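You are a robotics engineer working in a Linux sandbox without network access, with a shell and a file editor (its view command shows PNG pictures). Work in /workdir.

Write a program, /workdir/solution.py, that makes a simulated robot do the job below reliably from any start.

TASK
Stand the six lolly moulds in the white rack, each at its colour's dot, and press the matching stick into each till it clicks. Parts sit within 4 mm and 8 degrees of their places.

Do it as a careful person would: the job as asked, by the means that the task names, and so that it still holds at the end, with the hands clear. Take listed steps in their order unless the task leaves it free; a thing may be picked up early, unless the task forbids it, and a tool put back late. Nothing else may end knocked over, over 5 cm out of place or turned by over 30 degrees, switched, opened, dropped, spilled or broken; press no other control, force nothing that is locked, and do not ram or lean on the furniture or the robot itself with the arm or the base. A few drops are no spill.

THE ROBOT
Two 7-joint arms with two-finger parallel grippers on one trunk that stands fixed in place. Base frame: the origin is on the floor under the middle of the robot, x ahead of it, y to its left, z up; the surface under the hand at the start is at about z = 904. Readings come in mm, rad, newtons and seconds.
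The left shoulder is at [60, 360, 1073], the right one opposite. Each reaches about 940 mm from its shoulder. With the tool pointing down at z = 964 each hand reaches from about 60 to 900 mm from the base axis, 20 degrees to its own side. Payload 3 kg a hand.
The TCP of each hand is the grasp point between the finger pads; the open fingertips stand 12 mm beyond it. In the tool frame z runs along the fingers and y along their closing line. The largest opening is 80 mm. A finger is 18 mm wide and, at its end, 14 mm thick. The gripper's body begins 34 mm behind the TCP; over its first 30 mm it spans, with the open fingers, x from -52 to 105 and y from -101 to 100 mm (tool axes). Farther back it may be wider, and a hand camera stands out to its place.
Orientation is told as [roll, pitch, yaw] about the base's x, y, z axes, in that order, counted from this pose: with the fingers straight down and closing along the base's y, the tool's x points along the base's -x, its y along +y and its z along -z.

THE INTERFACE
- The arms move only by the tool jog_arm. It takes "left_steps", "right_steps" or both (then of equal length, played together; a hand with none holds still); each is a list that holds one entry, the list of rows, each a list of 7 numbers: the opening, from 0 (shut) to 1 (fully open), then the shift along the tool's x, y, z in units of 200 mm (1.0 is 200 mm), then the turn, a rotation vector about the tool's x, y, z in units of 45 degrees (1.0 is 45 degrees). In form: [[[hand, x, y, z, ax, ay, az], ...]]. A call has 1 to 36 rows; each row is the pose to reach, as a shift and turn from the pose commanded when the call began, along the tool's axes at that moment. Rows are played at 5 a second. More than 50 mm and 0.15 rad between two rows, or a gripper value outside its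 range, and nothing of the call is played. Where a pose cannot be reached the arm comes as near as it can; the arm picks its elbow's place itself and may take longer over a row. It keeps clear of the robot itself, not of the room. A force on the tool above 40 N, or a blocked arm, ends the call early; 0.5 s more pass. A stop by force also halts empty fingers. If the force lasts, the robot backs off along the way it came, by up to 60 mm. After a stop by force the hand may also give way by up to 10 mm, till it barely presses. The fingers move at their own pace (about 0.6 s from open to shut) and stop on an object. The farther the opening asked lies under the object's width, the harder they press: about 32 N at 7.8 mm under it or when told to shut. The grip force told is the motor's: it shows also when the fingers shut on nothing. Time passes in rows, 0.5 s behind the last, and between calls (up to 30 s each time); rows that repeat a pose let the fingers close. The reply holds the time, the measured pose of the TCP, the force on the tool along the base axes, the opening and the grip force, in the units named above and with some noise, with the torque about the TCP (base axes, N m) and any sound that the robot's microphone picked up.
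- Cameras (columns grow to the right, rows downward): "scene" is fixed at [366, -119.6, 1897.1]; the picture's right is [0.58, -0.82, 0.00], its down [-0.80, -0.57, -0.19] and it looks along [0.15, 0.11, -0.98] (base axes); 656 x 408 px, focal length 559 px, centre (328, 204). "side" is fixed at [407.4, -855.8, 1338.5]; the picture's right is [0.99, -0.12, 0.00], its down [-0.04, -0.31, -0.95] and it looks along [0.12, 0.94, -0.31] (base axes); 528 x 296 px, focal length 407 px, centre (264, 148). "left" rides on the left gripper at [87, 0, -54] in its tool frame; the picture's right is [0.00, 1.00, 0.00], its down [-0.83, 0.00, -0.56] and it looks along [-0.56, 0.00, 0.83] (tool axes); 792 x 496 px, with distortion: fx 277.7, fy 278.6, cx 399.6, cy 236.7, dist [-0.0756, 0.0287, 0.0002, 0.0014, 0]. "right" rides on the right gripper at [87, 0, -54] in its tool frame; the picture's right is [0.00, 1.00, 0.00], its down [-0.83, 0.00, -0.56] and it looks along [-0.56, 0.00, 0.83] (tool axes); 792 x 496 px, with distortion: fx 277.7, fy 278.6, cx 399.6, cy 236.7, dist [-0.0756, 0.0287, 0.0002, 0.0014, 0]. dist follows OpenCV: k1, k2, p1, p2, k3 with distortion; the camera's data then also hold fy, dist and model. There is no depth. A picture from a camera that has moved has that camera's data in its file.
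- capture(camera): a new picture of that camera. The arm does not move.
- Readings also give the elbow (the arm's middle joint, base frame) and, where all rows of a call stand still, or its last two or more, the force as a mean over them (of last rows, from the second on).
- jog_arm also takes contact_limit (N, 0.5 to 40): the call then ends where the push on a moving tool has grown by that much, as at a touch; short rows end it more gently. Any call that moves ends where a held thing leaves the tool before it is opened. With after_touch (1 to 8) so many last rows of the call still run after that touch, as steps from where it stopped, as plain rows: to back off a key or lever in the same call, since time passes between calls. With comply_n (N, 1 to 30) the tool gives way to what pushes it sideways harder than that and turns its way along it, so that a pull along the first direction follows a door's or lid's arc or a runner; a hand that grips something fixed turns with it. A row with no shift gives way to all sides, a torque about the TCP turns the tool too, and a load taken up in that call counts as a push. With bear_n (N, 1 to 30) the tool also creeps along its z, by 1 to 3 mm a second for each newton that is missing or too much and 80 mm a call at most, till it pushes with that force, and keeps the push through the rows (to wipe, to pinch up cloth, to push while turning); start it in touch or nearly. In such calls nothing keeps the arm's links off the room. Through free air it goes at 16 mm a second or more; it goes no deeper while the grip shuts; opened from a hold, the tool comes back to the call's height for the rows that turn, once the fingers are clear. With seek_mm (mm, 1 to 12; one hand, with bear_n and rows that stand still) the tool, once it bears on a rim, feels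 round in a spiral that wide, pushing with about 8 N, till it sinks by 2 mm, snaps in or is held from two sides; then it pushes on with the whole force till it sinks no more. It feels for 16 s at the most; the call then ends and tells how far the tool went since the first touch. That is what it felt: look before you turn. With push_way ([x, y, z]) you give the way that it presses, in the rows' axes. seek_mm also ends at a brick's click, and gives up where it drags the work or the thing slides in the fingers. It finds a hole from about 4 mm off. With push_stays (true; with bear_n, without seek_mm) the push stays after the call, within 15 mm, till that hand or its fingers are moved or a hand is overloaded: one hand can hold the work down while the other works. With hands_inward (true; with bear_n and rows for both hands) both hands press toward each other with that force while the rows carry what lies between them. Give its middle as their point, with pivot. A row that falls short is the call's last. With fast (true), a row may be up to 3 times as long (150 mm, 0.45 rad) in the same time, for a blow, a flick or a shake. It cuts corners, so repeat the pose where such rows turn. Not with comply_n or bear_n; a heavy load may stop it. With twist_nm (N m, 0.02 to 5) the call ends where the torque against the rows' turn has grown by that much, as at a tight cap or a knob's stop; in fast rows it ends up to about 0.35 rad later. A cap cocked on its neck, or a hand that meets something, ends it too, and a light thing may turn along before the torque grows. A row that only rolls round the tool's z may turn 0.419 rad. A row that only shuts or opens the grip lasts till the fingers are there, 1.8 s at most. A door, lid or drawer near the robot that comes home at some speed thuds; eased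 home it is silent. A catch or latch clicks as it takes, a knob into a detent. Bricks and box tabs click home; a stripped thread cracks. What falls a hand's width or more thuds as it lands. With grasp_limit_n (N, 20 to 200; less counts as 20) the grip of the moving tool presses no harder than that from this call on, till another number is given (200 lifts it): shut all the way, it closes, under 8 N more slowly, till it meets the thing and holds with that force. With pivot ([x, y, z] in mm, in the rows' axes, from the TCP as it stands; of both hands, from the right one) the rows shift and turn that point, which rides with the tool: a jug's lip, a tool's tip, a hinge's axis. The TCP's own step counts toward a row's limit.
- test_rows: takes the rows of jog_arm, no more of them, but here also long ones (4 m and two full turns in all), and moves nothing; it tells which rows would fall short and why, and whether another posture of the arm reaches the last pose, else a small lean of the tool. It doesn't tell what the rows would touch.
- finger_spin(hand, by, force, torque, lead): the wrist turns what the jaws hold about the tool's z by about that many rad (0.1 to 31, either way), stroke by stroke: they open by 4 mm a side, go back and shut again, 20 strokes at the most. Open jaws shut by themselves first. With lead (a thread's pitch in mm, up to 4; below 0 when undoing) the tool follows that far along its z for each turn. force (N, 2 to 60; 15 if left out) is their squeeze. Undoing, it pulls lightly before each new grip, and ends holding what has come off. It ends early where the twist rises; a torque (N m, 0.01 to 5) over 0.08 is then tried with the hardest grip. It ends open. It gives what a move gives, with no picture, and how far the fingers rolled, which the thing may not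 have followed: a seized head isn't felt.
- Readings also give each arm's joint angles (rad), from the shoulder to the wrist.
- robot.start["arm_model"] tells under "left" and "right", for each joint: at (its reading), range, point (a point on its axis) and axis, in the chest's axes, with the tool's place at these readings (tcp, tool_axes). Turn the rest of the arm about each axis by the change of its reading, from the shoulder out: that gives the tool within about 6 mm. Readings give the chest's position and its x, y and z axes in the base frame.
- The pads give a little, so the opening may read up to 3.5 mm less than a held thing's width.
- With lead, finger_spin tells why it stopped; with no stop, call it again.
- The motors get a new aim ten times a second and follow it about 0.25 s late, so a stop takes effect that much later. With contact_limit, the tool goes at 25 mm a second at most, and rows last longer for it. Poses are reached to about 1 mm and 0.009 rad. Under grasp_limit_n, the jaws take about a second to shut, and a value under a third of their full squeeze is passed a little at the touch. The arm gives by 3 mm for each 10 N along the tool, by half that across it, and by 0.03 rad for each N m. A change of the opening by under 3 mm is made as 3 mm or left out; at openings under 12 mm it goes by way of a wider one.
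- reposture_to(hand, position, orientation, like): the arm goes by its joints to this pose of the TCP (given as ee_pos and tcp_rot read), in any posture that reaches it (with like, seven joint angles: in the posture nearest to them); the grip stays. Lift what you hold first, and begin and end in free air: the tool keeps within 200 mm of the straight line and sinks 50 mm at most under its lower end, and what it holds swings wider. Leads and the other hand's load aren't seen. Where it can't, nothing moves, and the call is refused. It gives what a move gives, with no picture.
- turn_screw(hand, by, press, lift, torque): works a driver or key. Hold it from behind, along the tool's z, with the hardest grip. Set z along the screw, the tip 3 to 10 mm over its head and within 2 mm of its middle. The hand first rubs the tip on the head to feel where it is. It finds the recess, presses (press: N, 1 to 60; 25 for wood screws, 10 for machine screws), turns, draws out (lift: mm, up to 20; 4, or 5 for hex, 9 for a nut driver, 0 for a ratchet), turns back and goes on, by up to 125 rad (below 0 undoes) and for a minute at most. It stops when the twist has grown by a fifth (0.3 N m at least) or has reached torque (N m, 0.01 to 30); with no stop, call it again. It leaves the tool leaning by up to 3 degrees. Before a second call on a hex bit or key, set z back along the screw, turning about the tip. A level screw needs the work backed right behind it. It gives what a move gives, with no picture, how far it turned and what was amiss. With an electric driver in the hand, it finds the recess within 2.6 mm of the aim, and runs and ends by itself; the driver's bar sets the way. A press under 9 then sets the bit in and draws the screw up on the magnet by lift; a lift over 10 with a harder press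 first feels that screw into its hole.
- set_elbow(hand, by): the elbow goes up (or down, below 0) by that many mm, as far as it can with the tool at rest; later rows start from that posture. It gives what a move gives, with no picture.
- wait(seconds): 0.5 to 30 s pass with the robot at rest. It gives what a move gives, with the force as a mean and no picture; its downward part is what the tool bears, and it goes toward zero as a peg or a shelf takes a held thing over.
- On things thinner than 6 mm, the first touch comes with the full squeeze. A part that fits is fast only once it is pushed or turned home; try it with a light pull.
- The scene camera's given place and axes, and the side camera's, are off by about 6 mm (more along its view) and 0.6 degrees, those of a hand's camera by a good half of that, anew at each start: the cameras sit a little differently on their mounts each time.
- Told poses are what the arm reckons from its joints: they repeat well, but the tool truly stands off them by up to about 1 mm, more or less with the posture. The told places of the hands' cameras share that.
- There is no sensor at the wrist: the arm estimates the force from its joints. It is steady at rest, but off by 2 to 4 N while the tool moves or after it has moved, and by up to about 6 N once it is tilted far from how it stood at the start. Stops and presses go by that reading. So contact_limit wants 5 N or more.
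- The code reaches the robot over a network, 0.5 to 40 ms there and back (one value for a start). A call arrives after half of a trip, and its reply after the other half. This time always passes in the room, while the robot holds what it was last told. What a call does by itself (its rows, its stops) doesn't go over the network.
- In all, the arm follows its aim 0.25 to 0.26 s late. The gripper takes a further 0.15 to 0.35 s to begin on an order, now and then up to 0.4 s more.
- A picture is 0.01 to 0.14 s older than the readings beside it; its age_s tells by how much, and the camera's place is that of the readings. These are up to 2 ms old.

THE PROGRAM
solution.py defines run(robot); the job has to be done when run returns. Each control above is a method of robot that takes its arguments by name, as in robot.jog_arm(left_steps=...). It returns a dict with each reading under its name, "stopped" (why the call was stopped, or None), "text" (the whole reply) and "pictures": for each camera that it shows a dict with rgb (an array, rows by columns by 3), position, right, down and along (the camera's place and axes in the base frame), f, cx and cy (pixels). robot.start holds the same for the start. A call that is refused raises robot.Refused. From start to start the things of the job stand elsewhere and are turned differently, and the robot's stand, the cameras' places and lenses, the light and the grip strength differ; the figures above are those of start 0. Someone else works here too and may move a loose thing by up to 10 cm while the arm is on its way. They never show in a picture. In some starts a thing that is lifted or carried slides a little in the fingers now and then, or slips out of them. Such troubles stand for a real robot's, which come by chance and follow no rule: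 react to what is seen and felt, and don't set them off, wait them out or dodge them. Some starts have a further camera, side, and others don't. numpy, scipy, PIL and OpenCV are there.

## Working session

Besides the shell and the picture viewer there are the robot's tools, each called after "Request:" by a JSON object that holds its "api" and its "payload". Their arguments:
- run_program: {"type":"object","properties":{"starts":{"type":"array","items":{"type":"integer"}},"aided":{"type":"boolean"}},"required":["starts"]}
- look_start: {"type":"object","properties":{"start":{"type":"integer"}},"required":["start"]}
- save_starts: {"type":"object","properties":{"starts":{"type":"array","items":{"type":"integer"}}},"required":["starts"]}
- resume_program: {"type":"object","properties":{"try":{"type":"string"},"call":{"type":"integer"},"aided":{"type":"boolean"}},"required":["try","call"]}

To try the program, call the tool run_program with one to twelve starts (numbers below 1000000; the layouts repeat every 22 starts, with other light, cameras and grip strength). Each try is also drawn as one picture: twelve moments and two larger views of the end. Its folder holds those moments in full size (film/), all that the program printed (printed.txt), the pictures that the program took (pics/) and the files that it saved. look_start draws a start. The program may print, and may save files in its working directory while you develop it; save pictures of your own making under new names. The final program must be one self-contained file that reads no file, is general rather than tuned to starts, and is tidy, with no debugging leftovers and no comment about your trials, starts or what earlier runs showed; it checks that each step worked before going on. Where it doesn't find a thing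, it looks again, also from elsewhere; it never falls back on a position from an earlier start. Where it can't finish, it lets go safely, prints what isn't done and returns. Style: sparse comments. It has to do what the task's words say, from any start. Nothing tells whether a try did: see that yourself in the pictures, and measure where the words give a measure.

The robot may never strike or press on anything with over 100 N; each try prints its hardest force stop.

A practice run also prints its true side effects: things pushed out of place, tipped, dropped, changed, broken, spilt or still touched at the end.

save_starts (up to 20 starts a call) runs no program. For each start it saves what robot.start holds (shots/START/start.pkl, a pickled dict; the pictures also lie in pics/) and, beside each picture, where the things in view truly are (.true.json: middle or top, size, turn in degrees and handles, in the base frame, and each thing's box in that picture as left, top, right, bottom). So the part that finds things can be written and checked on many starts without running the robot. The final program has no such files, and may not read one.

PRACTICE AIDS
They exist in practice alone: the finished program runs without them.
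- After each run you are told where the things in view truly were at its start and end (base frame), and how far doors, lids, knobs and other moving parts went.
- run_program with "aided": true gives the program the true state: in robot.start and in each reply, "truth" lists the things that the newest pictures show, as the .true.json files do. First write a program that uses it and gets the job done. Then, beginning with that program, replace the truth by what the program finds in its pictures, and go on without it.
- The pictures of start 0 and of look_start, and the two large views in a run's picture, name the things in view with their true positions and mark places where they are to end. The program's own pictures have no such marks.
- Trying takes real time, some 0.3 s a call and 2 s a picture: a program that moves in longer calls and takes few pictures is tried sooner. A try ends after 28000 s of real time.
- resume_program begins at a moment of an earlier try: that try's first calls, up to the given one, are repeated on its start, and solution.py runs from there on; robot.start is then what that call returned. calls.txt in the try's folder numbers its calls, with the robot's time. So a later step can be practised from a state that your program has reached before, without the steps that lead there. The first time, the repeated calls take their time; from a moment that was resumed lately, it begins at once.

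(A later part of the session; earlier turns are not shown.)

View /workdir/v/side.png

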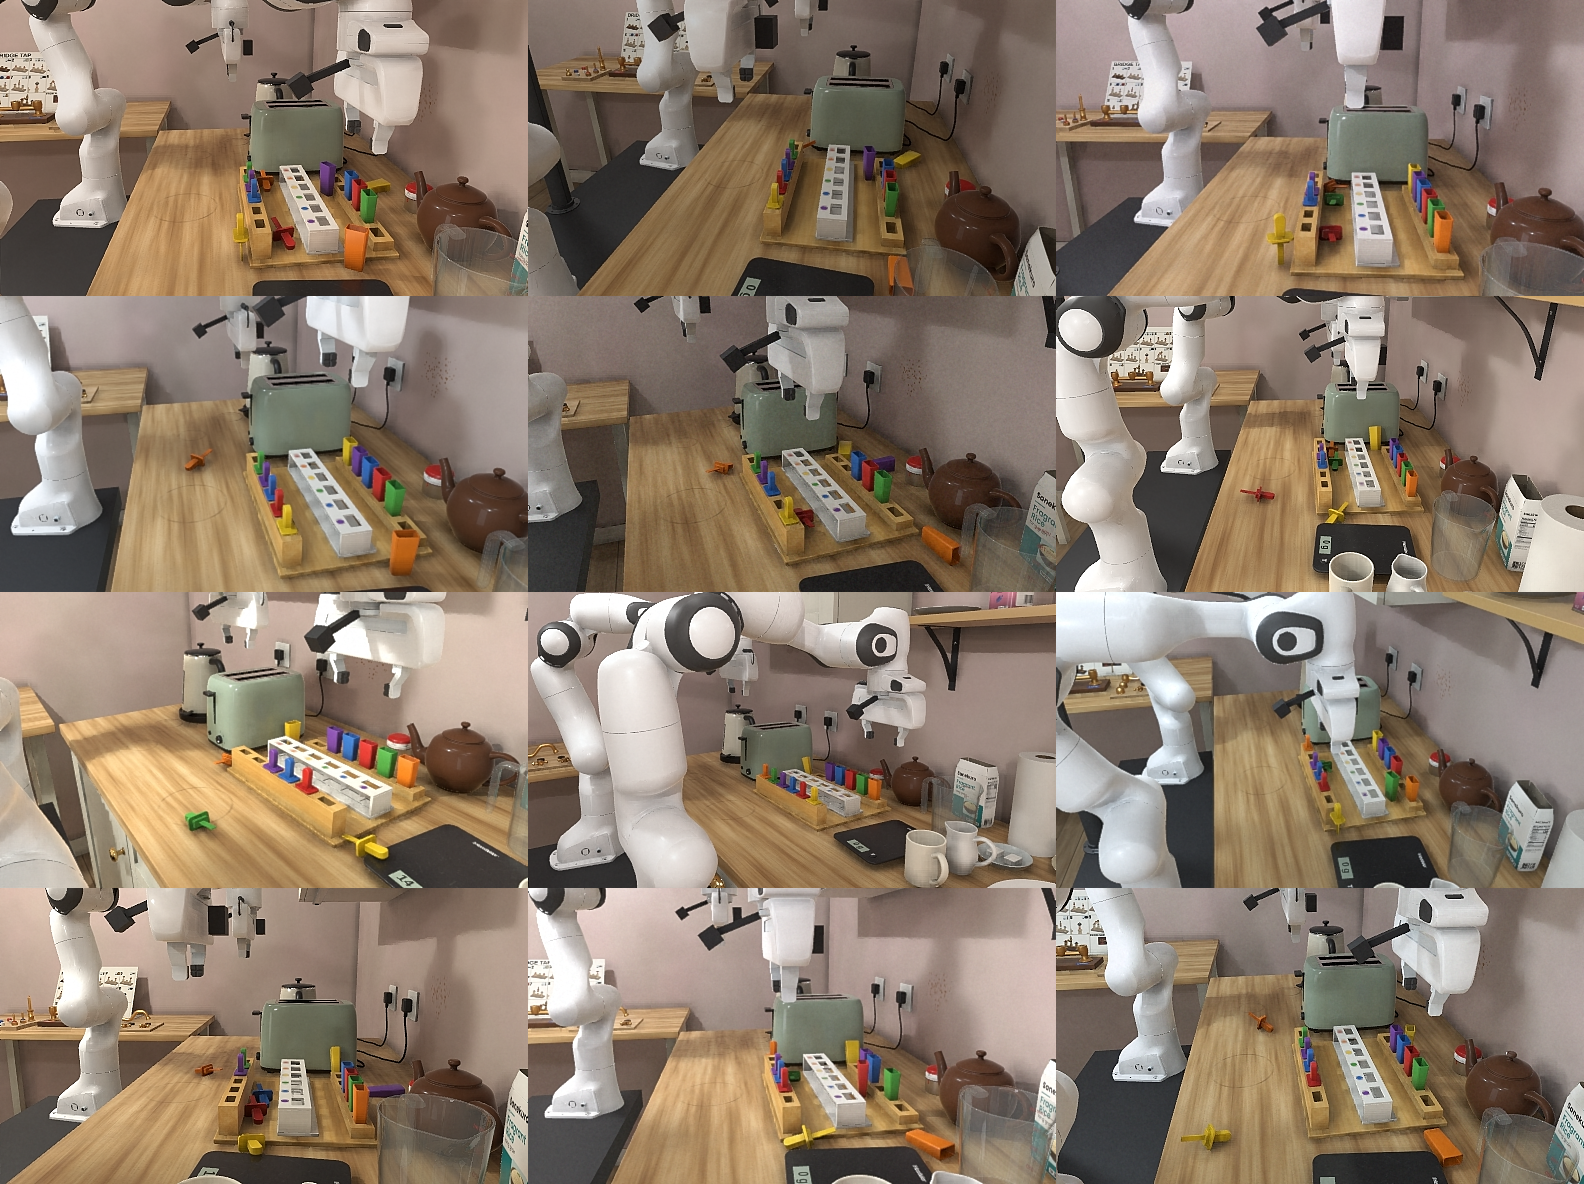

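```bash
cd /workdir; mkdir -p dev; cat > dev/base0.py <<'E'
import numpy as np, pickle, time
from scipy.spatial.transform import Rotation as Rot
R0=np.diag([-1.,1,-1])
def rpy2R(r): return Rot.from_euler('xyz',r).as_matrix()@R0
def ori(yaw=0,pitch=0,roll=0): return rpy2R(np.radians([roll,pitch,yaw]))
class B:
    def __init__(s,robot):
        s.r=robot; s.last=robot.start; s.op={'left':1.,'right':1.}; s.shots=[]
    def pose(s,h): return np.array(s.last[h+'_ee_pos']), rpy2R(s.last[h+'_tcp_rot'])
    def move(s,h,p,R=None,op=None,step=40,hold=1,**kw):
        p0,R0_=s.pose(h)
        if R is None: R=R0_
        if op is not None: s.op[h]=op
        d=R0_.T@(np.array(p,float)-p0); w=Rot.from_matrix(R0_.T@R).as_rotvec()
        n=int(max(1,np.ceil(np.linalg.norm(d)/step),np.ceil(np.linalg.norm(w)/.13)))
        rows=[[s.op[h],*(d*k/n/200),*(w*k/n/(np.pi/4))] for k in range(1,n+1)]
        rows+=[rows[-1]]*hold
        t=time.time()
        s.last=s.r.jog_arm(**{h+'_steps':[[list(map(float,r)) for r in rows]]},**kw)
        q,Q=s.pose(h)
        print('move',h,np.round(p,1),'err',np.round(q-p,1),np.round(Rot.from_matrix(Q@R.T).as_rotvec(),3),s.last['stopped'],list(s.last.get('pictures',{})),round(time.time()-t,2),s.last['time'])
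        return s.last
    def snap(s,c):
        t=time.time()
        r=s.r.capture(camera=c)
        s.shots.append((c,{k:v for k,v in r.items() if k!='pictures'},dict(r['pictures'][c])))
        print('snap',c,round(time.time()-t,2),r.get('time'))
        return r
    def save(s): pickle.dump(s.shots,open('shots.pkl','wb'))
E
cat dev/base0.py > solution.py; cat >> solution.py <<'E'
def run(robot):
    b=B(robot)
    r=b.move('left',[420,330,1200],ori())
    print(r['text']); print(r.keys())
    b.move('right',[560,0,1200],ori()); r=b.snap('right'); print(r['text']); print(r.keys())
    b.move('right',[650,0,1100],ori()); b.snap('right')
    b.move('right',[520,-70,1060],ori()); b.snap('right')
    b.move('right',[640,-70,1040],ori()); b.snap('right')
    b.move('right',[740,-70,1040],ori()); b.snap('right')
    b.move('right',[640,-70,1100],ori(90)); b.snap('right')
    b.move('right',[640,-170,1060],ori(90)); b.snap('right')
    b.move('right',[480,-70,1100],ori(0)); 
    b.move('right',[440,-70,1000],ori(0,-30)); b.snap('right')
    b.move('right',[430,-100,1200],ori(0,0)); 
    b.move('left',[430,130,1200],ori(0,0,-50)); b.snap('left'); b.snap('right'); b.snap('side');b.snap('scene')
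    print(robot.test_rows(right_steps=[[[1,-3,0,0,0,0,0]]]))
    b.save()
E
```

```text
(no output)
```

Request:
{"api": "run_program", "payload": {"starts": [13], "aided": true}}

```text
start 13: the program ran to its end; ended at 24 s after 25 calls; force stops 0; side effects: none; picture: runs/003_start13/film.png
truly, at the start (base frame, mm): red lolly mould middle [763.0, -22.0, 954.0], turned -90.0 degrees; orange lolly mould middle [763.0, -130.0, 954.0], turned -90.0 degrees; yellow lolly mould middle [758.0, 215.0, 947.0], turned 38.0 degrees; green lolly mould middle [763.0, -76.0, 954.0], turned -90.0 degrees; blue lolly mould middle [763.0, 32.0, 954.0], turned -90.0 degrees; purple lolly mould middle [763.0, 86.0, 954.0], turned -90.0 degrees; red lolly stick middle [534.0, -76.0, 965.0], turned -90.0 degrees; orange lolly stick middle [534.0, 140.0, 965.0], turned -90.0 degrees; yellow lolly stick middle [534.0, -130.0, 965.0], turned -90.0 degrees; green lolly stick middle [534.0, 86.0, 965.0], turned -90.0 degrees; blue lolly stick middle [534.0, -22.0, 965.0], turned -90.0 degrees; purple lolly stick middle [534.0, 32.0, 965.0], turned -90.0 degrees; kitchen scale middle [610.0, -330.0, 913.0], turned -96.0 degrees; kitchen scale tare button middle [519.0, -376.0, 923.0], slid to -0.0 (shut 0.0, open 2.0); mug middle [555.0, -500.0, 951.0], turned -110.0 degrees; measuring jug middle [795.0, -370.0, 976.0], turned 90.0 degrees
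truly, at the end (base frame, mm): red lolly mould middle [763.0, -22.0, 954.0], turned -90.0 degrees; orange lolly mould middle [763.0, -130.0, 954.0], turned -90.0 degrees; yellow lolly mould middle [758.0, 215.0, 947.0], turned 38.0 degrees; green lolly mould middle [763.0, -76.0, 954.0], turned -90.0 degrees; blue lolly mould middle [763.0, 32.0, 954.0], turned -90.0 degrees; purple lolly mould middle [763.0, 86.0, 954.0], turned -90.0 degrees; red lolly stick middle [534.0, -76.0, 965.0], turned -90.0 degrees; orange lolly stick middle [534.0, 140.0, 965.0], turned -90.0 degrees; yellow lolly stick middle [534.0, -130.0, 965.0], turned -90.0 degrees; green lolly stick middle [534.0, 86.0, 965.0], turned -90.0 degrees; blue lolly stick middle [534.0, -22.0, 965.0], turned -90.0 degrees; purple lolly stick middle [534.0, 32.0, 965.0], turned -90.0 degrees; toaster browning dial middle [552.0, 300.0, 942.0], turned to 100.0 degrees (shut 0.0, open 250.0); toaster lever middle [661.0, 330.0, 1030.0], slid to -0.0 (shut 0.0, open 76.0); drying board middle [650.0, 5.0, 936.0], turned -90.0 degrees; lolly rack middle [654.0, 5.0, 940.0], turned -90.0 degrees
truly, parts that move: kitchen scale tare button slides from 0 (shut) to 2 (open) mm: -0 at the start, -0 to -0 on the way, -0 at the end; toaster browning dial turns from 0 (shut) to 250 (open) degrees: 100 at the start, 100 to 100 on the way, 100 at the end; toaster cancel button slides from 0 (shut) to 2 (open) mm: -0 at the start, -0 to -0 on the way, -0 at the end; top drawer slides from 0 (shut) to 475 (open) mm: 0 at the start, 0 to 0 on the way, 0 at the end; toaster lever slides from 0 (shut) to 76 (open) mm: -0 at the start, -0 to -0 on the way, -0 at the end
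ast pose from here)', 'truth': [{'name': 'red lolly mould', 'centre': [763.0, -22.0, 954.0], 'size': [39.0, 23.0, 80.0], 'yaw': -90.0, 'tilt': 0, 'foot_top_z': [914.0, 994.0]}, {'name': 'orange lolly mould', 'centre': [763.0, -130.0, 954.0], 'size': [39.0, 23.0, 80.0], 'yaw': -90.0, 'tilt': 0, 'foot_top_z': [914.0, 994.0]}, {'name': 'yellow lolly mould', 'centre': [758.0, 215.0, 947.0], 'size': [39.0, 23.0, 80.0], 'yaw': 38.0, 'tilt': 21, 'foot_top_z': [902.0, 992.0]}, {'name': 'green lolly mould', 'centre': [763.0, -76.0, 954.0], 'size': [39.0, 23.0, 80.0], 'yaw': -90.0, 'tilt': 0, 'foot_top_z': [914.0, 994.0]}, {'name': 'blue lolly mould', 'centre': [763.0, 32.0, 954.0], 'size': [39.0, 23.0, 80.0], 'yaw': -90.0, 'tilt': 0, 'foot_top_z': [914.0, 994.0]}, {'name': 'purple lolly mould', 'centre': [763.0, 86.0, 954.0], 'size': [39.0, 23.0, 80.0], 'yaw': -90.0, 'tilt': 0, 'foot_top_z': [914.0, 994.0]}, {'name': 'red lolly stick', 'centre': [534.0, -76.0, 965.0], 'size': [44.0, 28.0, 94.0], 'yaw': -90.0, 'tilt': 0, 'foot_top_z': [918.0, 1012.0]}, {'name': 'orange lolly stick', 'centre': [534.0, 140.0, 965.0], 'size': [44.0, 28.0, 94.0], 'yaw': -90.0, 'tilt': 0, 'foot_top_z': [918.0, 1012.0]}, {'name': 'yellow lolly stick', 'centre': [534.0, -130.0, 965.0], 'size': [44.0, 28.0, 94.0], 'yaw': -90.0, 'tilt': 0, 'foot_top_z': [918.0, 1012.0]}, {'name': 'green lolly stick', 'centre': [534.0, 86.0, 965.0], 'size': [44.0, 28.0, 94.0], 'yaw': -90.0, 'tilt': 0, 'foot_top_z': [918.0, 1012.0]}, {'name': 'blue lolly stick', 'centre': [534.0, -22.0, 965.0], 'size': [44.0, 28.0, 94.0], 'yaw': -90.0, 'tilt': 0, 'foot_top_z': [918.0, 1012.0]}, {'name': 'purple lolly stick', 'centre': [534.0, 32.0, 965.0], 'size': [44.0, 28.0, 94.0], 'yaw': -90.0, 'tilt': 0, 'foot_top_z': [918.0, 1012.0]}, {'name':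 'toaster browning dial', 'centre': [552.0, 300.0, 942.0], 'handles': [[551.0, 300.0, 942.0]], 'moves': 'turns', 'axis': [1.0, 0.0, 0.0], 'pivot': [558.0, 300.0, 942.0], 'now': 100.0, 'shut_open': [0.0, 250.0]}, {'name': 'toaster lever', 'centre': [661.0, 330.0, 1030.0], 'handles': [[542.0, 330.0, 1067.0]], 'moves': 'slides', 'axis': [0.0, 0.0, -1.0], 'now': -0.0, 'shut_open': [0.0, 76.0]}, {'name': 'drying board', 'centre': [650.0, 5.0, 936.0], 'size': [370.0, 280.0, 64.0], 'yaw': -90.0, 'tilt': 0, 'foot_top_z': [904.0, 968.0]}, {'name': 'lolly rack', 'centre': [654.0, 5.0, 940.0], 'size': [336.0, 72.0, 52.0], 'yaw': -90.0, 'tilt': 0, 'foot_top_z': [914.0, 966.0]}], 'pictures': {}}
```

```bash
cd /workdir; ls -R runs/003_start13 | head -60; cut -c1-400 runs/003_start13/printed.txt; cat runs/003_start13/calls.txt | cut -c1-200 | head
```

```text
runs/003_start13:
calls.txt
film
film.png
pics
printed.txt
shots.pkl
solution.py

runs/003_start13/film:
00_0s.png
01_0s.png
02_6s.png
03_6s.png
04_14s.png
05_14s.png
06_20s.png
07_20s.png
08_24s.png
09_24s.png
10_24s.png
11_24s.png

runs/003_start13/pics:
000_left.json
000_left.png
000_right.json
000_right.png
000_scene.json
000_scene.png
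000_side.json
000_side.png
003_right.json
003_right.png
006_right.json
006_right.png
008_right.json
008_right.png
010_right.json
010_right.png
012_right.json
012_right.png
015_right.json
015_right.png
017_right.json
017_right.png
021_right.json
021_right.png
024_left.json
024_left.png
025_right.json
025_right.png
026_side.json
026_side.png
027_scene.json
027_scene.png
move left [ 420  330 1200] err [-0.2  0.4  0. ] [-0.002  0.     0.   ] None [] 3.39 1.7
time: 1.7
left_ee_pos: [419.8, 330.4, 1200.0]
left_tcp_rot: [-0.002, 0.0, 0.0]
left_wrist_force: [1.6, 2.7, 0.2]
left_torque: [-0.44, -0.02, -0.02]
left_finger_gap: 80.0
left_finger_force: 0.0
left_joint angles: [0.164, -0.628, -0.061, 2.334, -0.035, 1.435, 0.119]
left_elbow: [-57.0, 384.8, 1377.1]
right_ee_pos: [589.8, -320.4, 1180.1]
right_tcp_rot: [0.0, 0.0, 0.0]
right_wrist_force: [0.4, -1.1, -0.9]
right_torque: [0.27, -0.13, 0.06]
right_finger_gap: 80.0
right_finger_force: 0.1
right_joint angles: [0.028, -0.099, 0.044, 1.904, 0.005, 1.339, 0.072]
right_elbow: [110.8, -355.0, 1396.1]
left joints allow a turn about the tool's z of: [4.887, -3.142]
chest position: [-0.1, -0.0, 1073.0]
chest axes: [[1.0, 0.0001, 0.0], [-0.0001, 1.0, 0.0], [0.0, 0.0, 1.0]]
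dict_keys(['stopped', 'text', 'time', 'left_ee_pos', 'left_tcp_rot', 'left_wrist_force', 'left_torque', 'left_finger_gap', 'left_finger_force', 'left_joint angles', 'left_elbow', 'right_ee_pos', 'right_tcp_rot', 'right_wrist_force', 'right_torque', 'right_finger_gap', 'right_finger_force', 'right_joint angles', 'right_elbow', "left joints allow a turn about the tool's z of", 'chest position', 'che
move right [ 560    0 1200] err [-0.1 -0.1 -0.4] [-0.002  0.002  0.   ] None [] 5.08 4.3
snap right 2.09 None
taken
dict_keys(['stopped', 'text', 'taken', 'truth', 'pictures'])
move right [ 650    0 1100] err [ 0.4 -0.4 -0.4] [0.    0.002 0.   ] None [] 2.64 5.8
snap right 2.43 None
move right [ 520  -70 1060] err [-0.3  0.6  0.2] [ 0.002 -0.003  0.002] None [] 2.04 7.3
snap right 1.48 None
move right [ 640  -70 1040] err [ 0.4 -0.3 -0.8] [0.    0.    0.001] None [] 3.33 8.9
snap right 1.97 None
move right [ 740  -70 1040] err [-0.3  0.1  0. ] [0.002 0.    0.001] None [] 3.02 10.2
snap right 2.03 None
move right [ 640  -70 1100] err [ 0.3 -0.4  1.3] [-0.003 -0.005 -0.006] None [] 6.25 13.6
snap right 3.01 None
move right [ 640 -170 1060] err [-0.3  0.4 -0.7] [ 0.003  0.002 -0.002] None [] 1.86 14.9
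snap right 1.65 None
move right [ 480  -70 1100] err [-0.6  0.2  0.5] [-0.005 -0.     0.005] None [] 7.58 18.3
move right [ 440  -70 1000] err [0.5 0.3 0.6] [0.002 0.004 0.003] None [] 3.64 20.0
snap right 2.42 None
move right [ 430 -100 1200] err [-0.8 -0.6 -0.6] [ 0.003 -0.    -0.002] None [] 3.08 22.1
move left [ 430  130 1200] err [0.1 0.2 0. ] [ 0.002  0.001 -0.   ] None [] 3.17 24.2
snap left 2.27 None
snap right 1.29 None
snap side 0.64 None
snap scene 0.72 None
{'stopped': None, 'text': 'right hand would fall short: row 1 (row 1: the arm is stretched; short by 291.0 mm and 0.0 rad; no clear posture reaches the last pose from here)', 'right hand would fall short': 'row 1 (row 1: the arm is stretched; short by 291.0 mm and 0.0 rad; no clear posture reaches the last pose from here)', 'truth': [{'name': 'red lolly mould', 'centre': [763.0, -22.0, 954.0], 'si
1 1.7 s jog_arm
2 4.3 s jog_arm
3 4.3 s capture
4 5.8 s jog_arm
5 5.8 s capture
6 7.3 s jog_arm
7 7.4 s capture
8 8.9 s jog_arm
9 8.9 s capture
10 10.2 s jog_arm
```

View /workdir/runs/003_start13/pics/003_right.png

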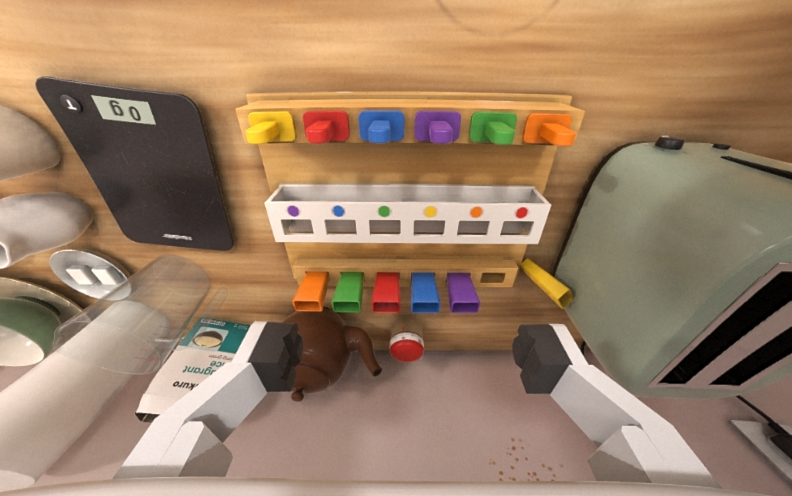

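```bash
cd /workdir; cat > dev/mont.py <<'E'
import sys
from PIL import Image
out=sys.argv[1]; nc=int(sys.argv[2]); fs=sys.argv[3:]
ims=[Image.open(f) for f in fs]
w=max(i.width for i in ims); h=max(i.height for i in ims)
W=Image.new('RGB',(w*nc,h*((len(ims)+nc-1)//nc)))
for k,i in enumerate(ims): W.paste(i,((k%nc)*w,(k//nc)*h))
W.save(out)
E
P=runs/003_start13/pics; python3 dev/mont.py v/a.png 2 $P/006_right.png $P/008_right.png $P/010_right.png $P/012_right.png $P/017_right.png $P/021_right.png; python3 dev/mont.py v/b.png 2 $P/024_left.png $P/025_right.png
```

```text
(no output)
```

View /workdir/v/a.png

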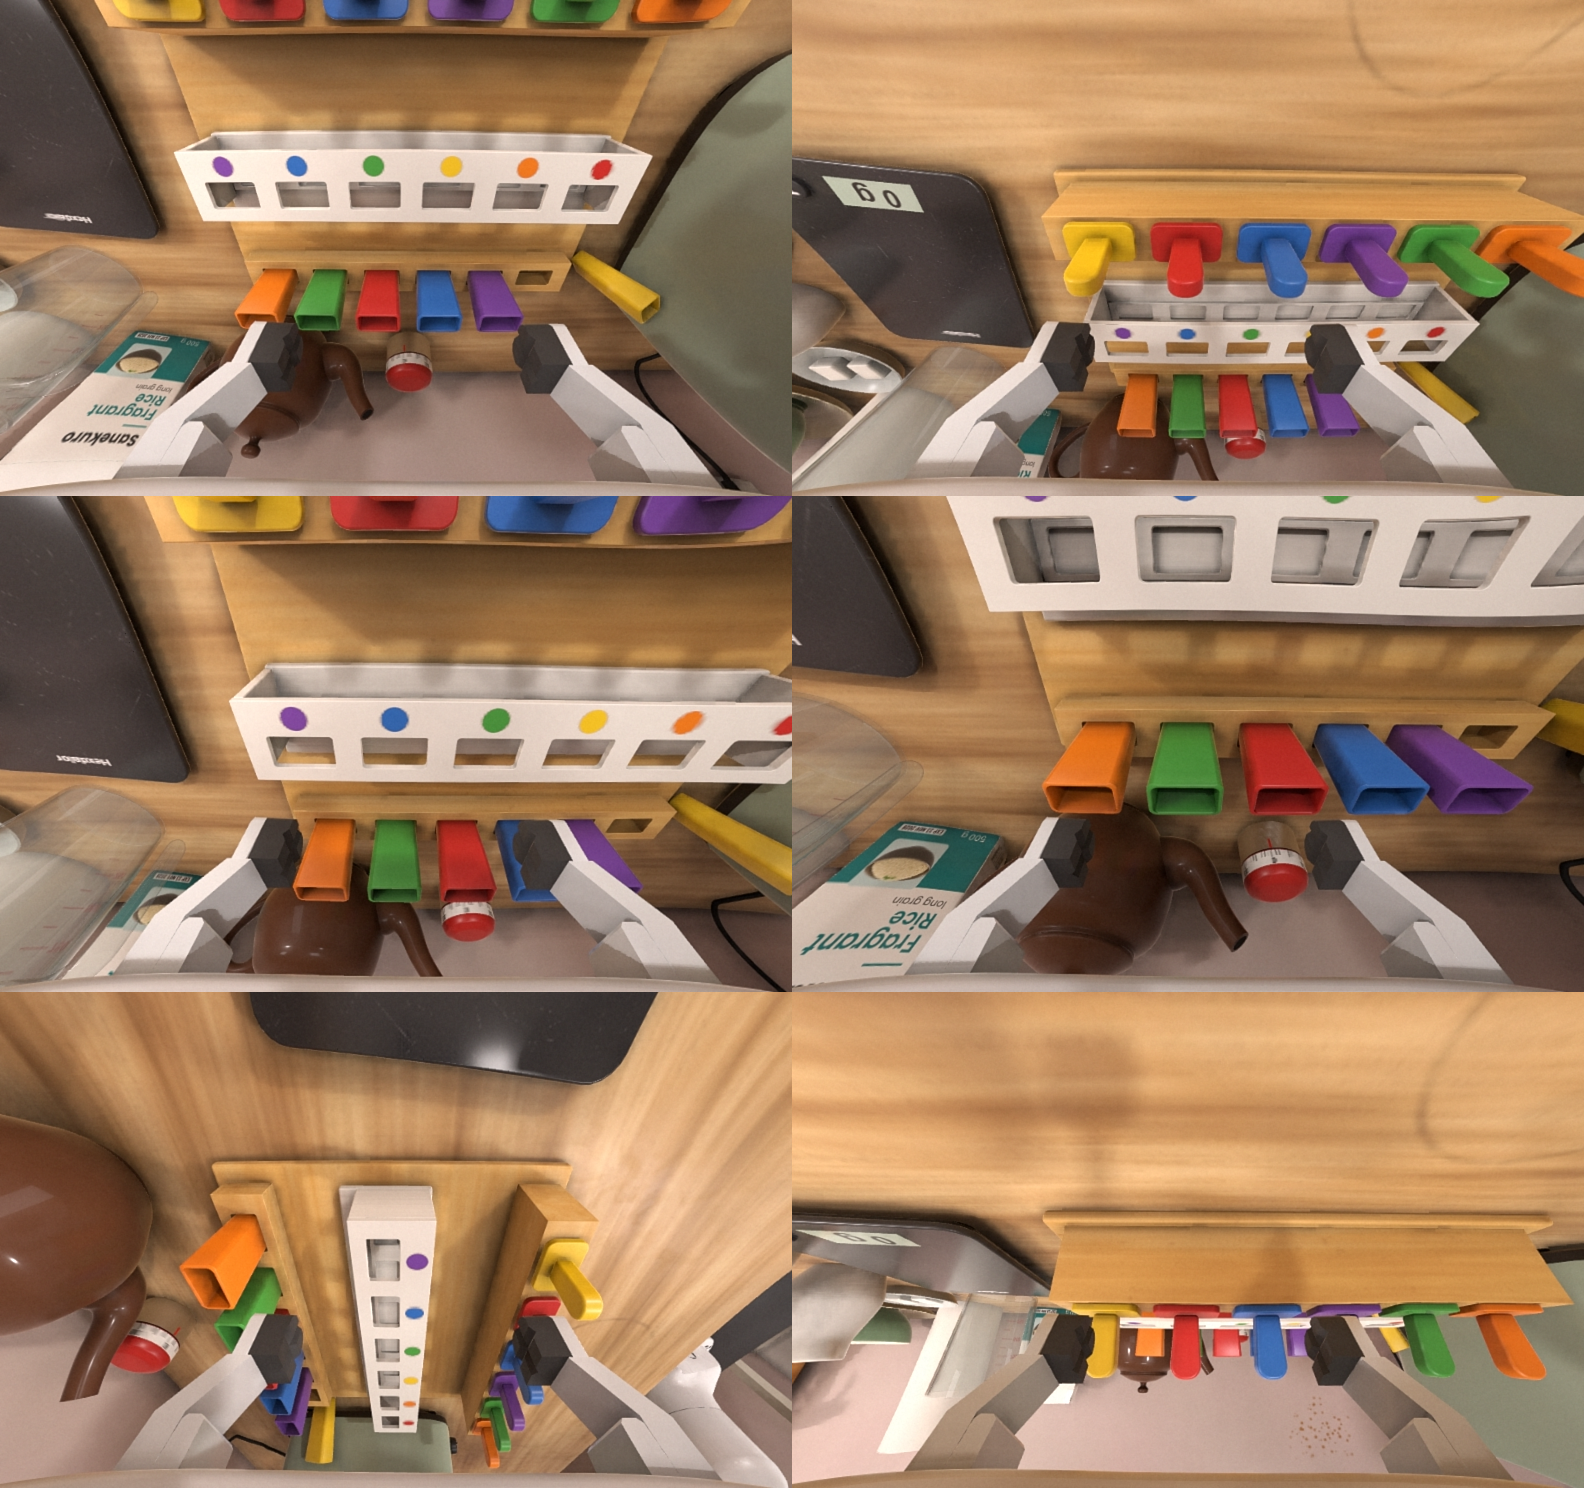

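View /workdir/v/b.png

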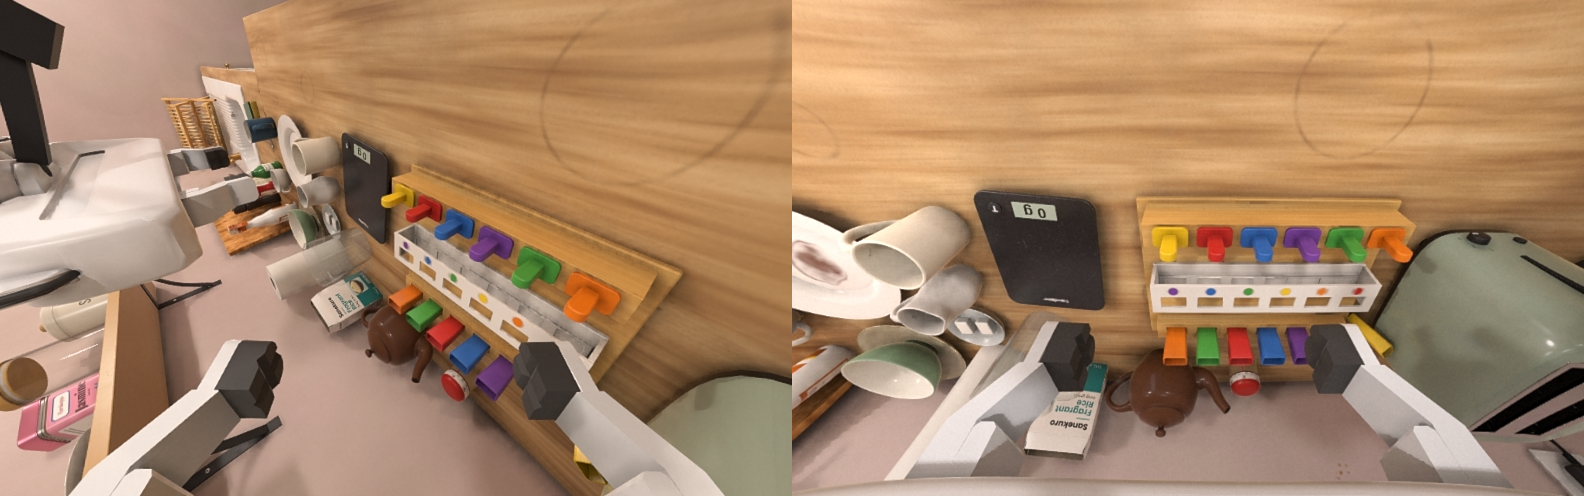

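View /workdir/runs/003_start13/film.png

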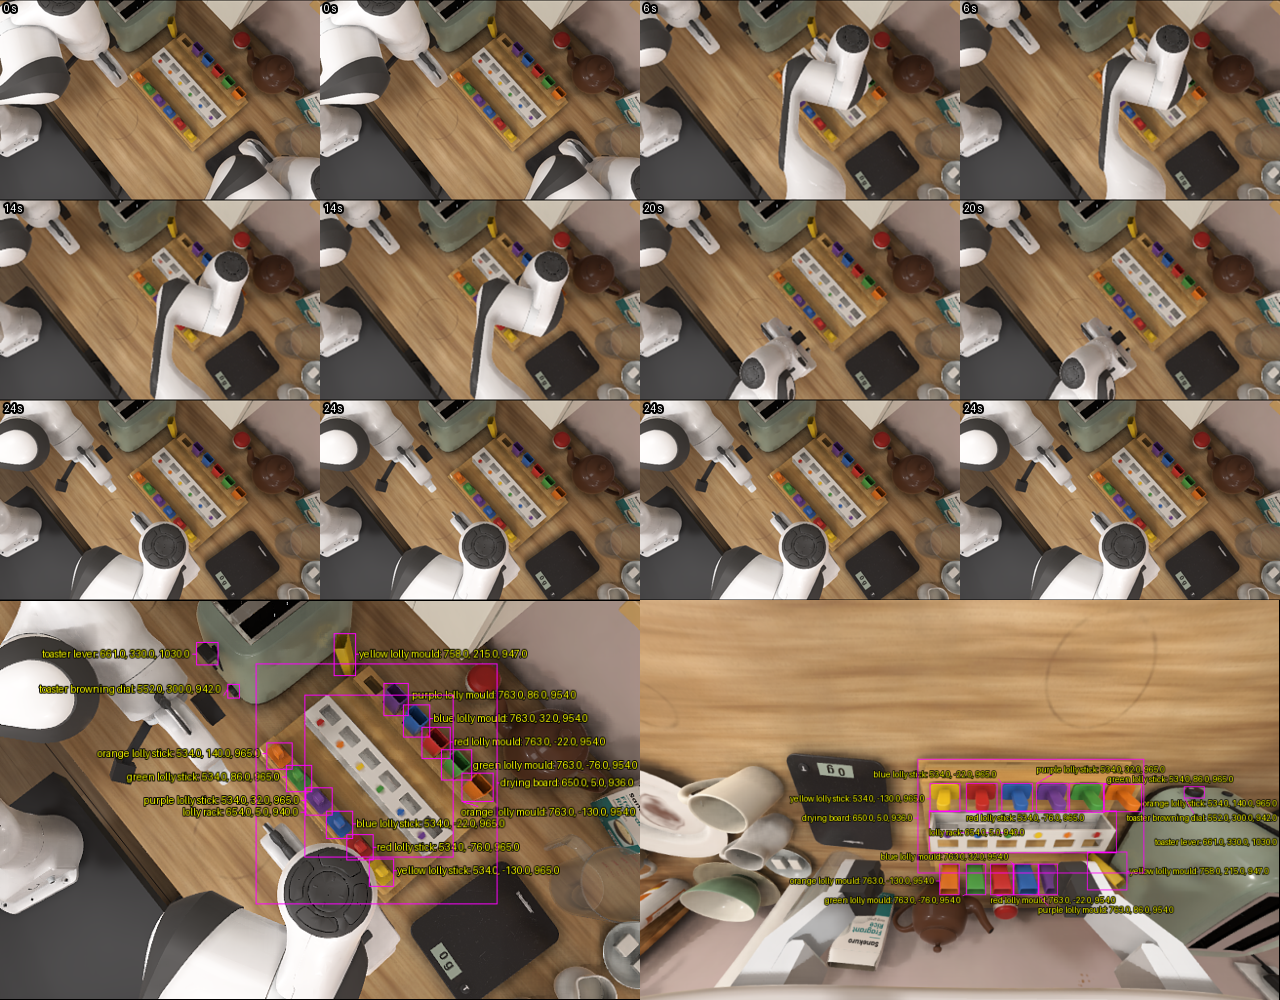

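```bash
cd /workdir; cat > /tmp/t.py <<'E'
import json,glob,pickle,numpy as np
seen={}
for s in range(22):
    th={}
    for f in glob.glob(f'shots/{s}/pics/*.true.json'):
        for t in json.load(open(f))['things']: th[t['name']]=t
    for c,dy in [('blue',-27),('purple',27),('red',-81)]:
        t=th[c+' lolly stick']
        if t['tilt']==0 and t['centre'][2]==965:
            bx,by=t['centre'][0]+116,t['centre'][1]-dy
    print(s,bx,by,end=' | ')
    for n,t in th.items():
        if 'lolly' not in n:
            seen.setdefault(n,set()).add((t['centre'][0]-bx,t['centre'][1]-by,t['centre'][2],str(t.get('size')),t.get('yaw'),str(t.get('foot_top_z'))))
print()
for n,v in seen.items(): print(n,v)
for s in [0,3,8,20,21]:
    d=pickle.load(open(f'shots/{s}/start.pkl','rb'))
    for c in ['left','right']:
        p=d['pictures'][c]; print(s,c,p['rgb'].shape,p['f'],p['fy'],p['cx'],p['cy'],p['dist'],p['model'])
E
python3 /tmp/t.py
cat > dev/crop.py <<'E'
import sys,cv2,numpy as np
def crop(f,x0,y0,x1,y1,k,grid=10):
    im=cv2.imread(f) if isinstance(f,str) else f
    c=cv2.resize(im[y0:y1,x0:x1],None,fx=k,fy=k,interpolation=cv2.INTER_CUBIC)
    for x in range(-(-x0//grid)*grid,x1,grid):
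        X=int((x-x0+.5)*k); cv2.line(c,(X,0),(X,6),(0,0,0),1)
        if x%(2*grid)==0: cv2.putText(c,str(x),(X-12,18),0,.4,(0,0,0),1)
    for y in range(-(-y0//grid)*grid,y1,grid):
        Y=int((y-y0+.5)*k); cv2.line(c,(0,Y),(6,Y),(0,0,0),1)
        if y%(2*grid)==0: cv2.putText(c,str(y),(8,Y+4),0,.4,(0,0,0),1)
    return c
if __name__=='__main__':
    cv2.imwrite(sys.argv[1],crop(sys.argv[2],*map(int,sys.argv[3:8])))
E
python3 dev/crop.py v/a.png runs/003_start13/pics/017_right.png 170 160 620 420 3
```

```text
0 600.0 -45.0 | 1 650.0 -95.0 | 2 600.0 -45.0 | 3 650.0 5.0 | 4 650.0 5.0 | 5 700.0 -145.0 | 6 600.0 -95.0 | 7 650.0 -95.0 | 8 600.0 -95.0 | 9 650.0 5.0 | 10 650.0 -95.0 | 11 650.0 -95.0 | 12 600.0 -145.0 | 13 650.0 5.0 | 14 600.0 -95.0 | 15 650.0 -145.0 | 16 650.0 5.0 | 17 650.0 5.0 | 18 650.0 -95.0 | 19 700.0 -95.0 | 20 650.0 -45.0 | 21 600.0 -45.0 | 
toaster lever {(11.0, 325.0, 1030.0, 'None', None, 'None')}
measuring jug {(145.0, -375.0, 976.0, '[173.0, 120.0, 145.0]', 90.0, '[904.0, 1049.0]')}
toaster browning dial {(-98.0, 295.0, 942.0, 'None', None, 'None')}
kitchen scale {(-40.0, -335.0, 913.0, '[170.0, 220.0, 18.0]', -96.0, '[904.0, 922.0]')}
toaster {(42.0, 325.0, 999.0, '[170.0, 270.0, 190.0]', -90.0, '[904.0, 1094.0]')}
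toaster cancel button {(-95.0, 355.0, 942.0, 'None', None, 'None')}
kitchen scale tare button {(-131.0, -381.0, 923.0, 'None', None, 'None')}
mug {(-95.0, -505.0, 951.0, '[116.0, 78.0, 95.0]', -110.0, '[904.0, 999.0]')}
kettle lid {(21.0, 600.0, 1119.0, 'None', None, 'None')}
kettle switch {(-77.0, 548.0, 942.0, 'None', None, 'None')}
kettle {(20.0, 572.0, 1018.0, '[219.0, 156.0, 196.0]', -90.0, '[920.0, 1116.0]')}
0 left (496, 792, 3) 277.7 278.6 399.6 236.7 [-0.0756  0.0287  0.0002  0.0014  0.    ] radial
0 right (496, 792, 3) 277.7 278.6 399.6 236.7 [-0.0756  0.0287  0.0002  0.0014  0.    ] radial
3 left (496, 792, 3) 277.7 278.6 399.6 236.7 [-0.0756  0.0287  0.0002  0.0014  0.    ] radial
3 right (496, 792, 3) 277.7 278.6 399.6 236.7 [-0.0756  0.0287  0.0002  0.0014  0.    ] radial
8 left (496, 792, 3) 277.7 278.6 399.6 236.7 [-0.0756  0.0287  0.0002  0.0014  0.    ] radial
8 right (496, 792, 3) 277.7 278.6 399.6 236.7 [-0.0756  0.0287  0.0002  0.0014  0.    ] radial
20 left (496, 792, 3) 277.7 278.6 399.6 236.7 [-0.0756  0.0287  0.0002  0.0014  0.    ] radial
20 right (496, 792, 3) 277.7 278.6 399.6 236.7 [-0.0756  0.0287  0.0002  0.0014  0.    ] radial
21 left (496, 792, 3) 277.7 278.6 399.6 236.7 [-0.0756  0.0287  0.0002  0.0014  0.    ] radial
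21 right (496, 792, 3) 277.7 278.6 399.6 236.7 [-0.0756  0.0287  0.0002  0.0014  0.    ] radial
```

View /workdir/v/a.png

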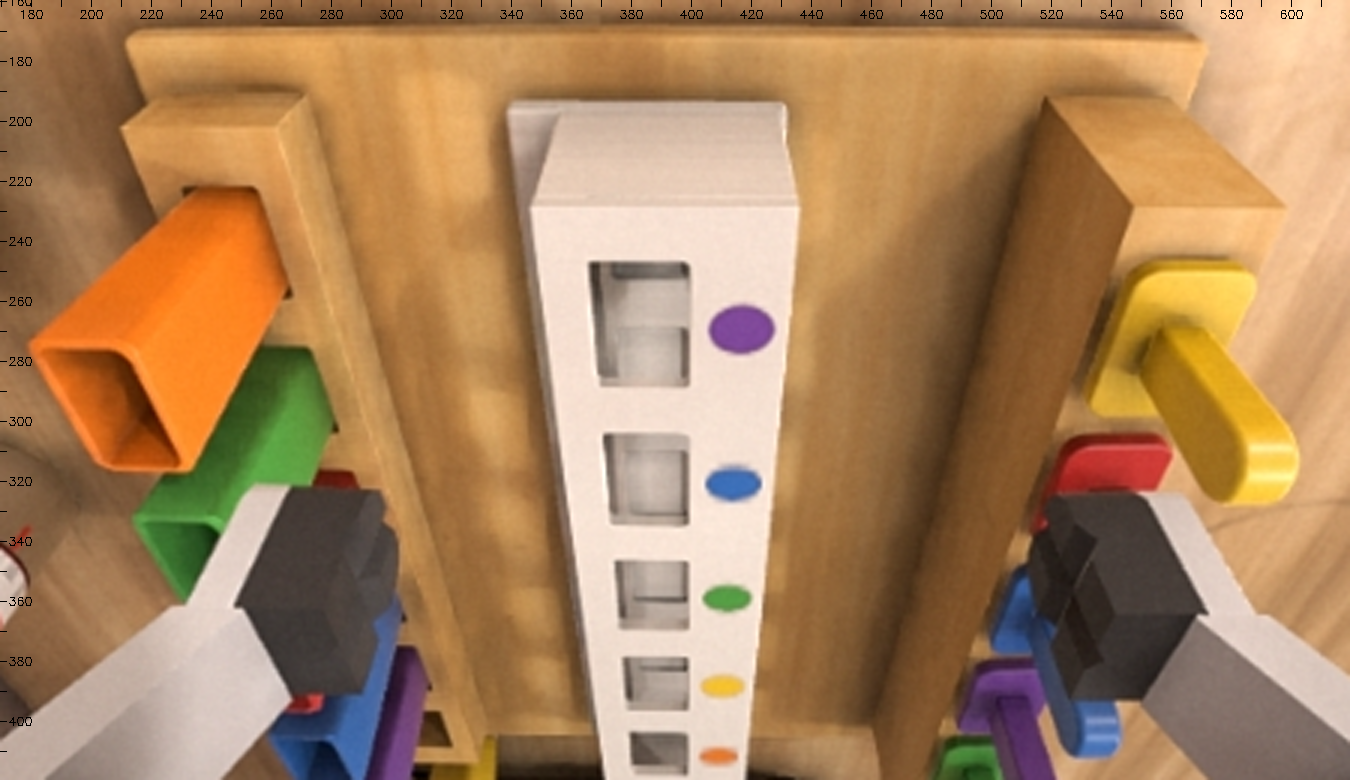

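```bash
cd /workdir; cat > dev/geo.py <<'E'
import numpy as np, cv2, pickle, json
from scipy.spatial.transform import Rotation as Rot
from scipy.optimize import least_squares
BOARD={0:(600,-45),1:(650,-95),2:(600,-45),3:(650,5),4:(650,5),5:(700,-145),6:(600,-95),7:(650,-95),8:(600,-95),9:(650,5),10:(650,-95),11:(650,-95),12:(600,-145),13:(650,5),14:(600,-95),15:(650,-145),16:(650,5),17:(650,5),18:(650,-95),19:(700,-95),20:(650,-45),21:(600,-45)}
class Cam:
    def __init__(s,p,corr=np.zeros(6)):
        s.pic=p
        R=np.array([p['right'],p['down'],p['along']],float).T
        u,_,vt=np.linalg.svd(R); s.R0=u@vt; s.p0=np.array(p['position'],float)
        s.f=np.array([p['f'],p.get('fy',p['f'])]); s.c=np.array([p['cx'],p['cy']]); s.d=np.array(p.get('dist',np.zeros(5)),float)
        s.set(corr)
    def set(s,c):
        s.R=s.R0@Rot.from_rotvec(c[3:]).as_matrix(); s.p=s.p0+s.R0@c[:3]; return s
    def dis(s,n):
        x,y=n[...,0],n[...,1]; k1,k2,p1,p2,k3=s.d; r=x*x+y*y; g=1+r*(k1+r*(k2+r*k3))
        return np.stack([x*g+2*p1*x*y+p2*(r+2*x*x),y*g+p1*(r+2*y*y)+2*p2*x*y],-1)
    def proj(s,P):
        q=(np.asarray(P,float)-s.p)@s.R
        return s.dis(q[...,:2]/q[...,2:])*s.f+s.c
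    def ray(s,uv):
        m=(np.asarray(uv,float)-s.c)/s.f; n=m.copy()
        for _ in range(20): n=n+m-s.dis(n)
        d=np.concatenate([n,np.ones(n.shape[:-1]+(1,))],-1)@s.R.T
        return d/np.linalg.norm(d,axis=-1,keepdims=True)
    def onz(s,uv,z):
        d=s.ray(uv); return s.p+d*((z-s.p[2])/d[...,2])[...,None]
def tri(os,ds):
    A=sum(np.eye(3)-np.outer(d,d) for d in ds); b=sum((np.eye(3)-np.outer(d,d))@o for o,d in zip(os,ds))
    x=np.linalg.solve(A,b); return x,[round(float(np.linalg.norm(np.cross(x-o,d))),1) for o,d in zip(os,ds)]
def start(s): return pickle.load(open(f'/workdir/shots/{s}/start.pkl','rb'))
def tri_starts(obs):
    os=[];ds=[]
    for o in obs:
        s,u,v=o[:3]; c=Cam(start(s)['pictures'][o[3] if len(o)>3 else 'scene']); os.append(c.p-[*BOARD[s%22],0]); ds.append(c.ray([u,v]))
    x,r=tri(os,ds); return np.round(x),r
E
cat > /tmp/t.py <<'E'
import sys; sys.path.insert(0,'dev')
from geo import *
print('cupboard',tri_starts([(0,446,38),(7,476,260),(9,230,82),(11,492,141),(12,489,143),(13,477,60),(18,415,177),(19,433,108),(20,251,33),(23,482,78),(15,380,64)]))
print('shelf',tri_starts([(18,527,311),(19,555,196)]))
print('timer top',tri_starts([(0,458,49),(2,389,62),(3,324,67),(5,304,76),(7,517,348),(11,556,184),(12,546,180),(13,495,79),(14,183,133),(23,555,175)]))
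print('teapot knob',tri_starts([(0,550,96),(1,415,27),(2,478,75),(3,408,52),(4,470,62),(11,578,286),(12,570,277),(13,566,143),(14,240,75)]))
print('teapot spout',tri_starts([(0,481,63),(1,352,38),(2,419,62),(4,406,57),(11,554,209),(12,541,204),(13,514,102),(14,203,111)]))
sh=pickle.load(open('runs/003_start13/shots.pkl','rb'))
dots=[]
for c,r,p in sh[:8]:
    im=p['rgb']; hsv=cv2.cvtColor(im,cv2.COLOR_RGB2HSV)
    white=((hsv[...,1]<50)&(hsv[...,2]>170)).astype(np.uint8)
    cs,h=cv2.findContours(white,cv2.RETR_CCOMP,cv2.CHAIN_APPROX_NONE)
    cam=Cam(p); out=[]
    for k,cn in enumerate(cs):
        if h[0][k][3]>=0 and len(cn)>12:
            m=np.zeros_like(white); cv2.drawContours(m,[cn],0,1,-1)
            if np.median(hsv[...,1][m>0])>120:
                ys,xs=np.nonzero(m&(1-white)); P=cam.onz(np.c_[xs,ys],966)
                out.append((np.round(P.mean(0)[:2],1),np.round(np.sqrt(np.linalg.eigvalsh(np.cov(P[:,:2].T)))*4,1)))
    print(c,r.keys() if 0 else '',sorted([(tuple(a.tolist()),tuple(b.tolist())) for a,b in out],key=lambda x:x[0][1]))
E
python3 /tmp/t.py
```

```text
cupboard (array([  21.,  -22., 1426.]), [4.2, 1.4, 4.5, 5.1, 1.9, 11.7, 4.6, 7.6, 3.5, 2.5, 3.7])
shelf (array([ 159.,  -71., 1429.]), [4.3, 4.3])
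timer top (array([261.,   3., 979.]), [6.3, 1.3, 6.0, 5.8, 4.8, 4.5, 9.4, 3.4, 5.1, 7.5])
teapot knob (array([ 250., -163., 1025.]), [11.9, 16.9, 2.1, 15.5, 8.1, 5.0, 2.9, 1.5, 4.5])
teapot spout (array([ 221.,  -45., 1047.]), [9.5, 19.7, 8.9, 8.0, 4.1, 11.5, 11.3, 10.5])
right  [((632.4, -73.4), (13.7, 14.8))]
right  [((630.5, -128.1), (14.3, 15.0)), ((630.9, -73.8), (14.5, 14.9)), ((631.3, -19.5), (15.1, 15.8)), ((631.8, 35.1), (17.3, 17.6)), ((632.1, 89.9), (17.1, 17.5)), ((632.7, 145.0), (16.7, 17.4))]
right  [((656.4, -128.6), (27.0, 46.3)), ((656.9, -73.8), (26.0, 48.0)), ((657.3, -19.9), (25.7, 45.5))]
right  [((631.5, -128.2), (14.7, 15.3)), ((632.0, -73.3), (14.7, 15.5)), ((632.5, -18.4), (15.3, 15.9)), ((633.1, 37.0), (16.8, 17.7)), ((633.6, 92.9), (17.0, 18.0))]
right  []
right  [((627.4, -129.8), (14.6, 15.2)), ((627.7, -74.8), (14.4, 15.1)), ((628.0, -19.8), (15.3, 16.0)), ((628.2, 35.2), (17.5, 18.7))]
right  [((628.1, -128.2), (14.9, 15.4)), ((628.4, -72.7), (13.8, 14.9))]
right  []
```

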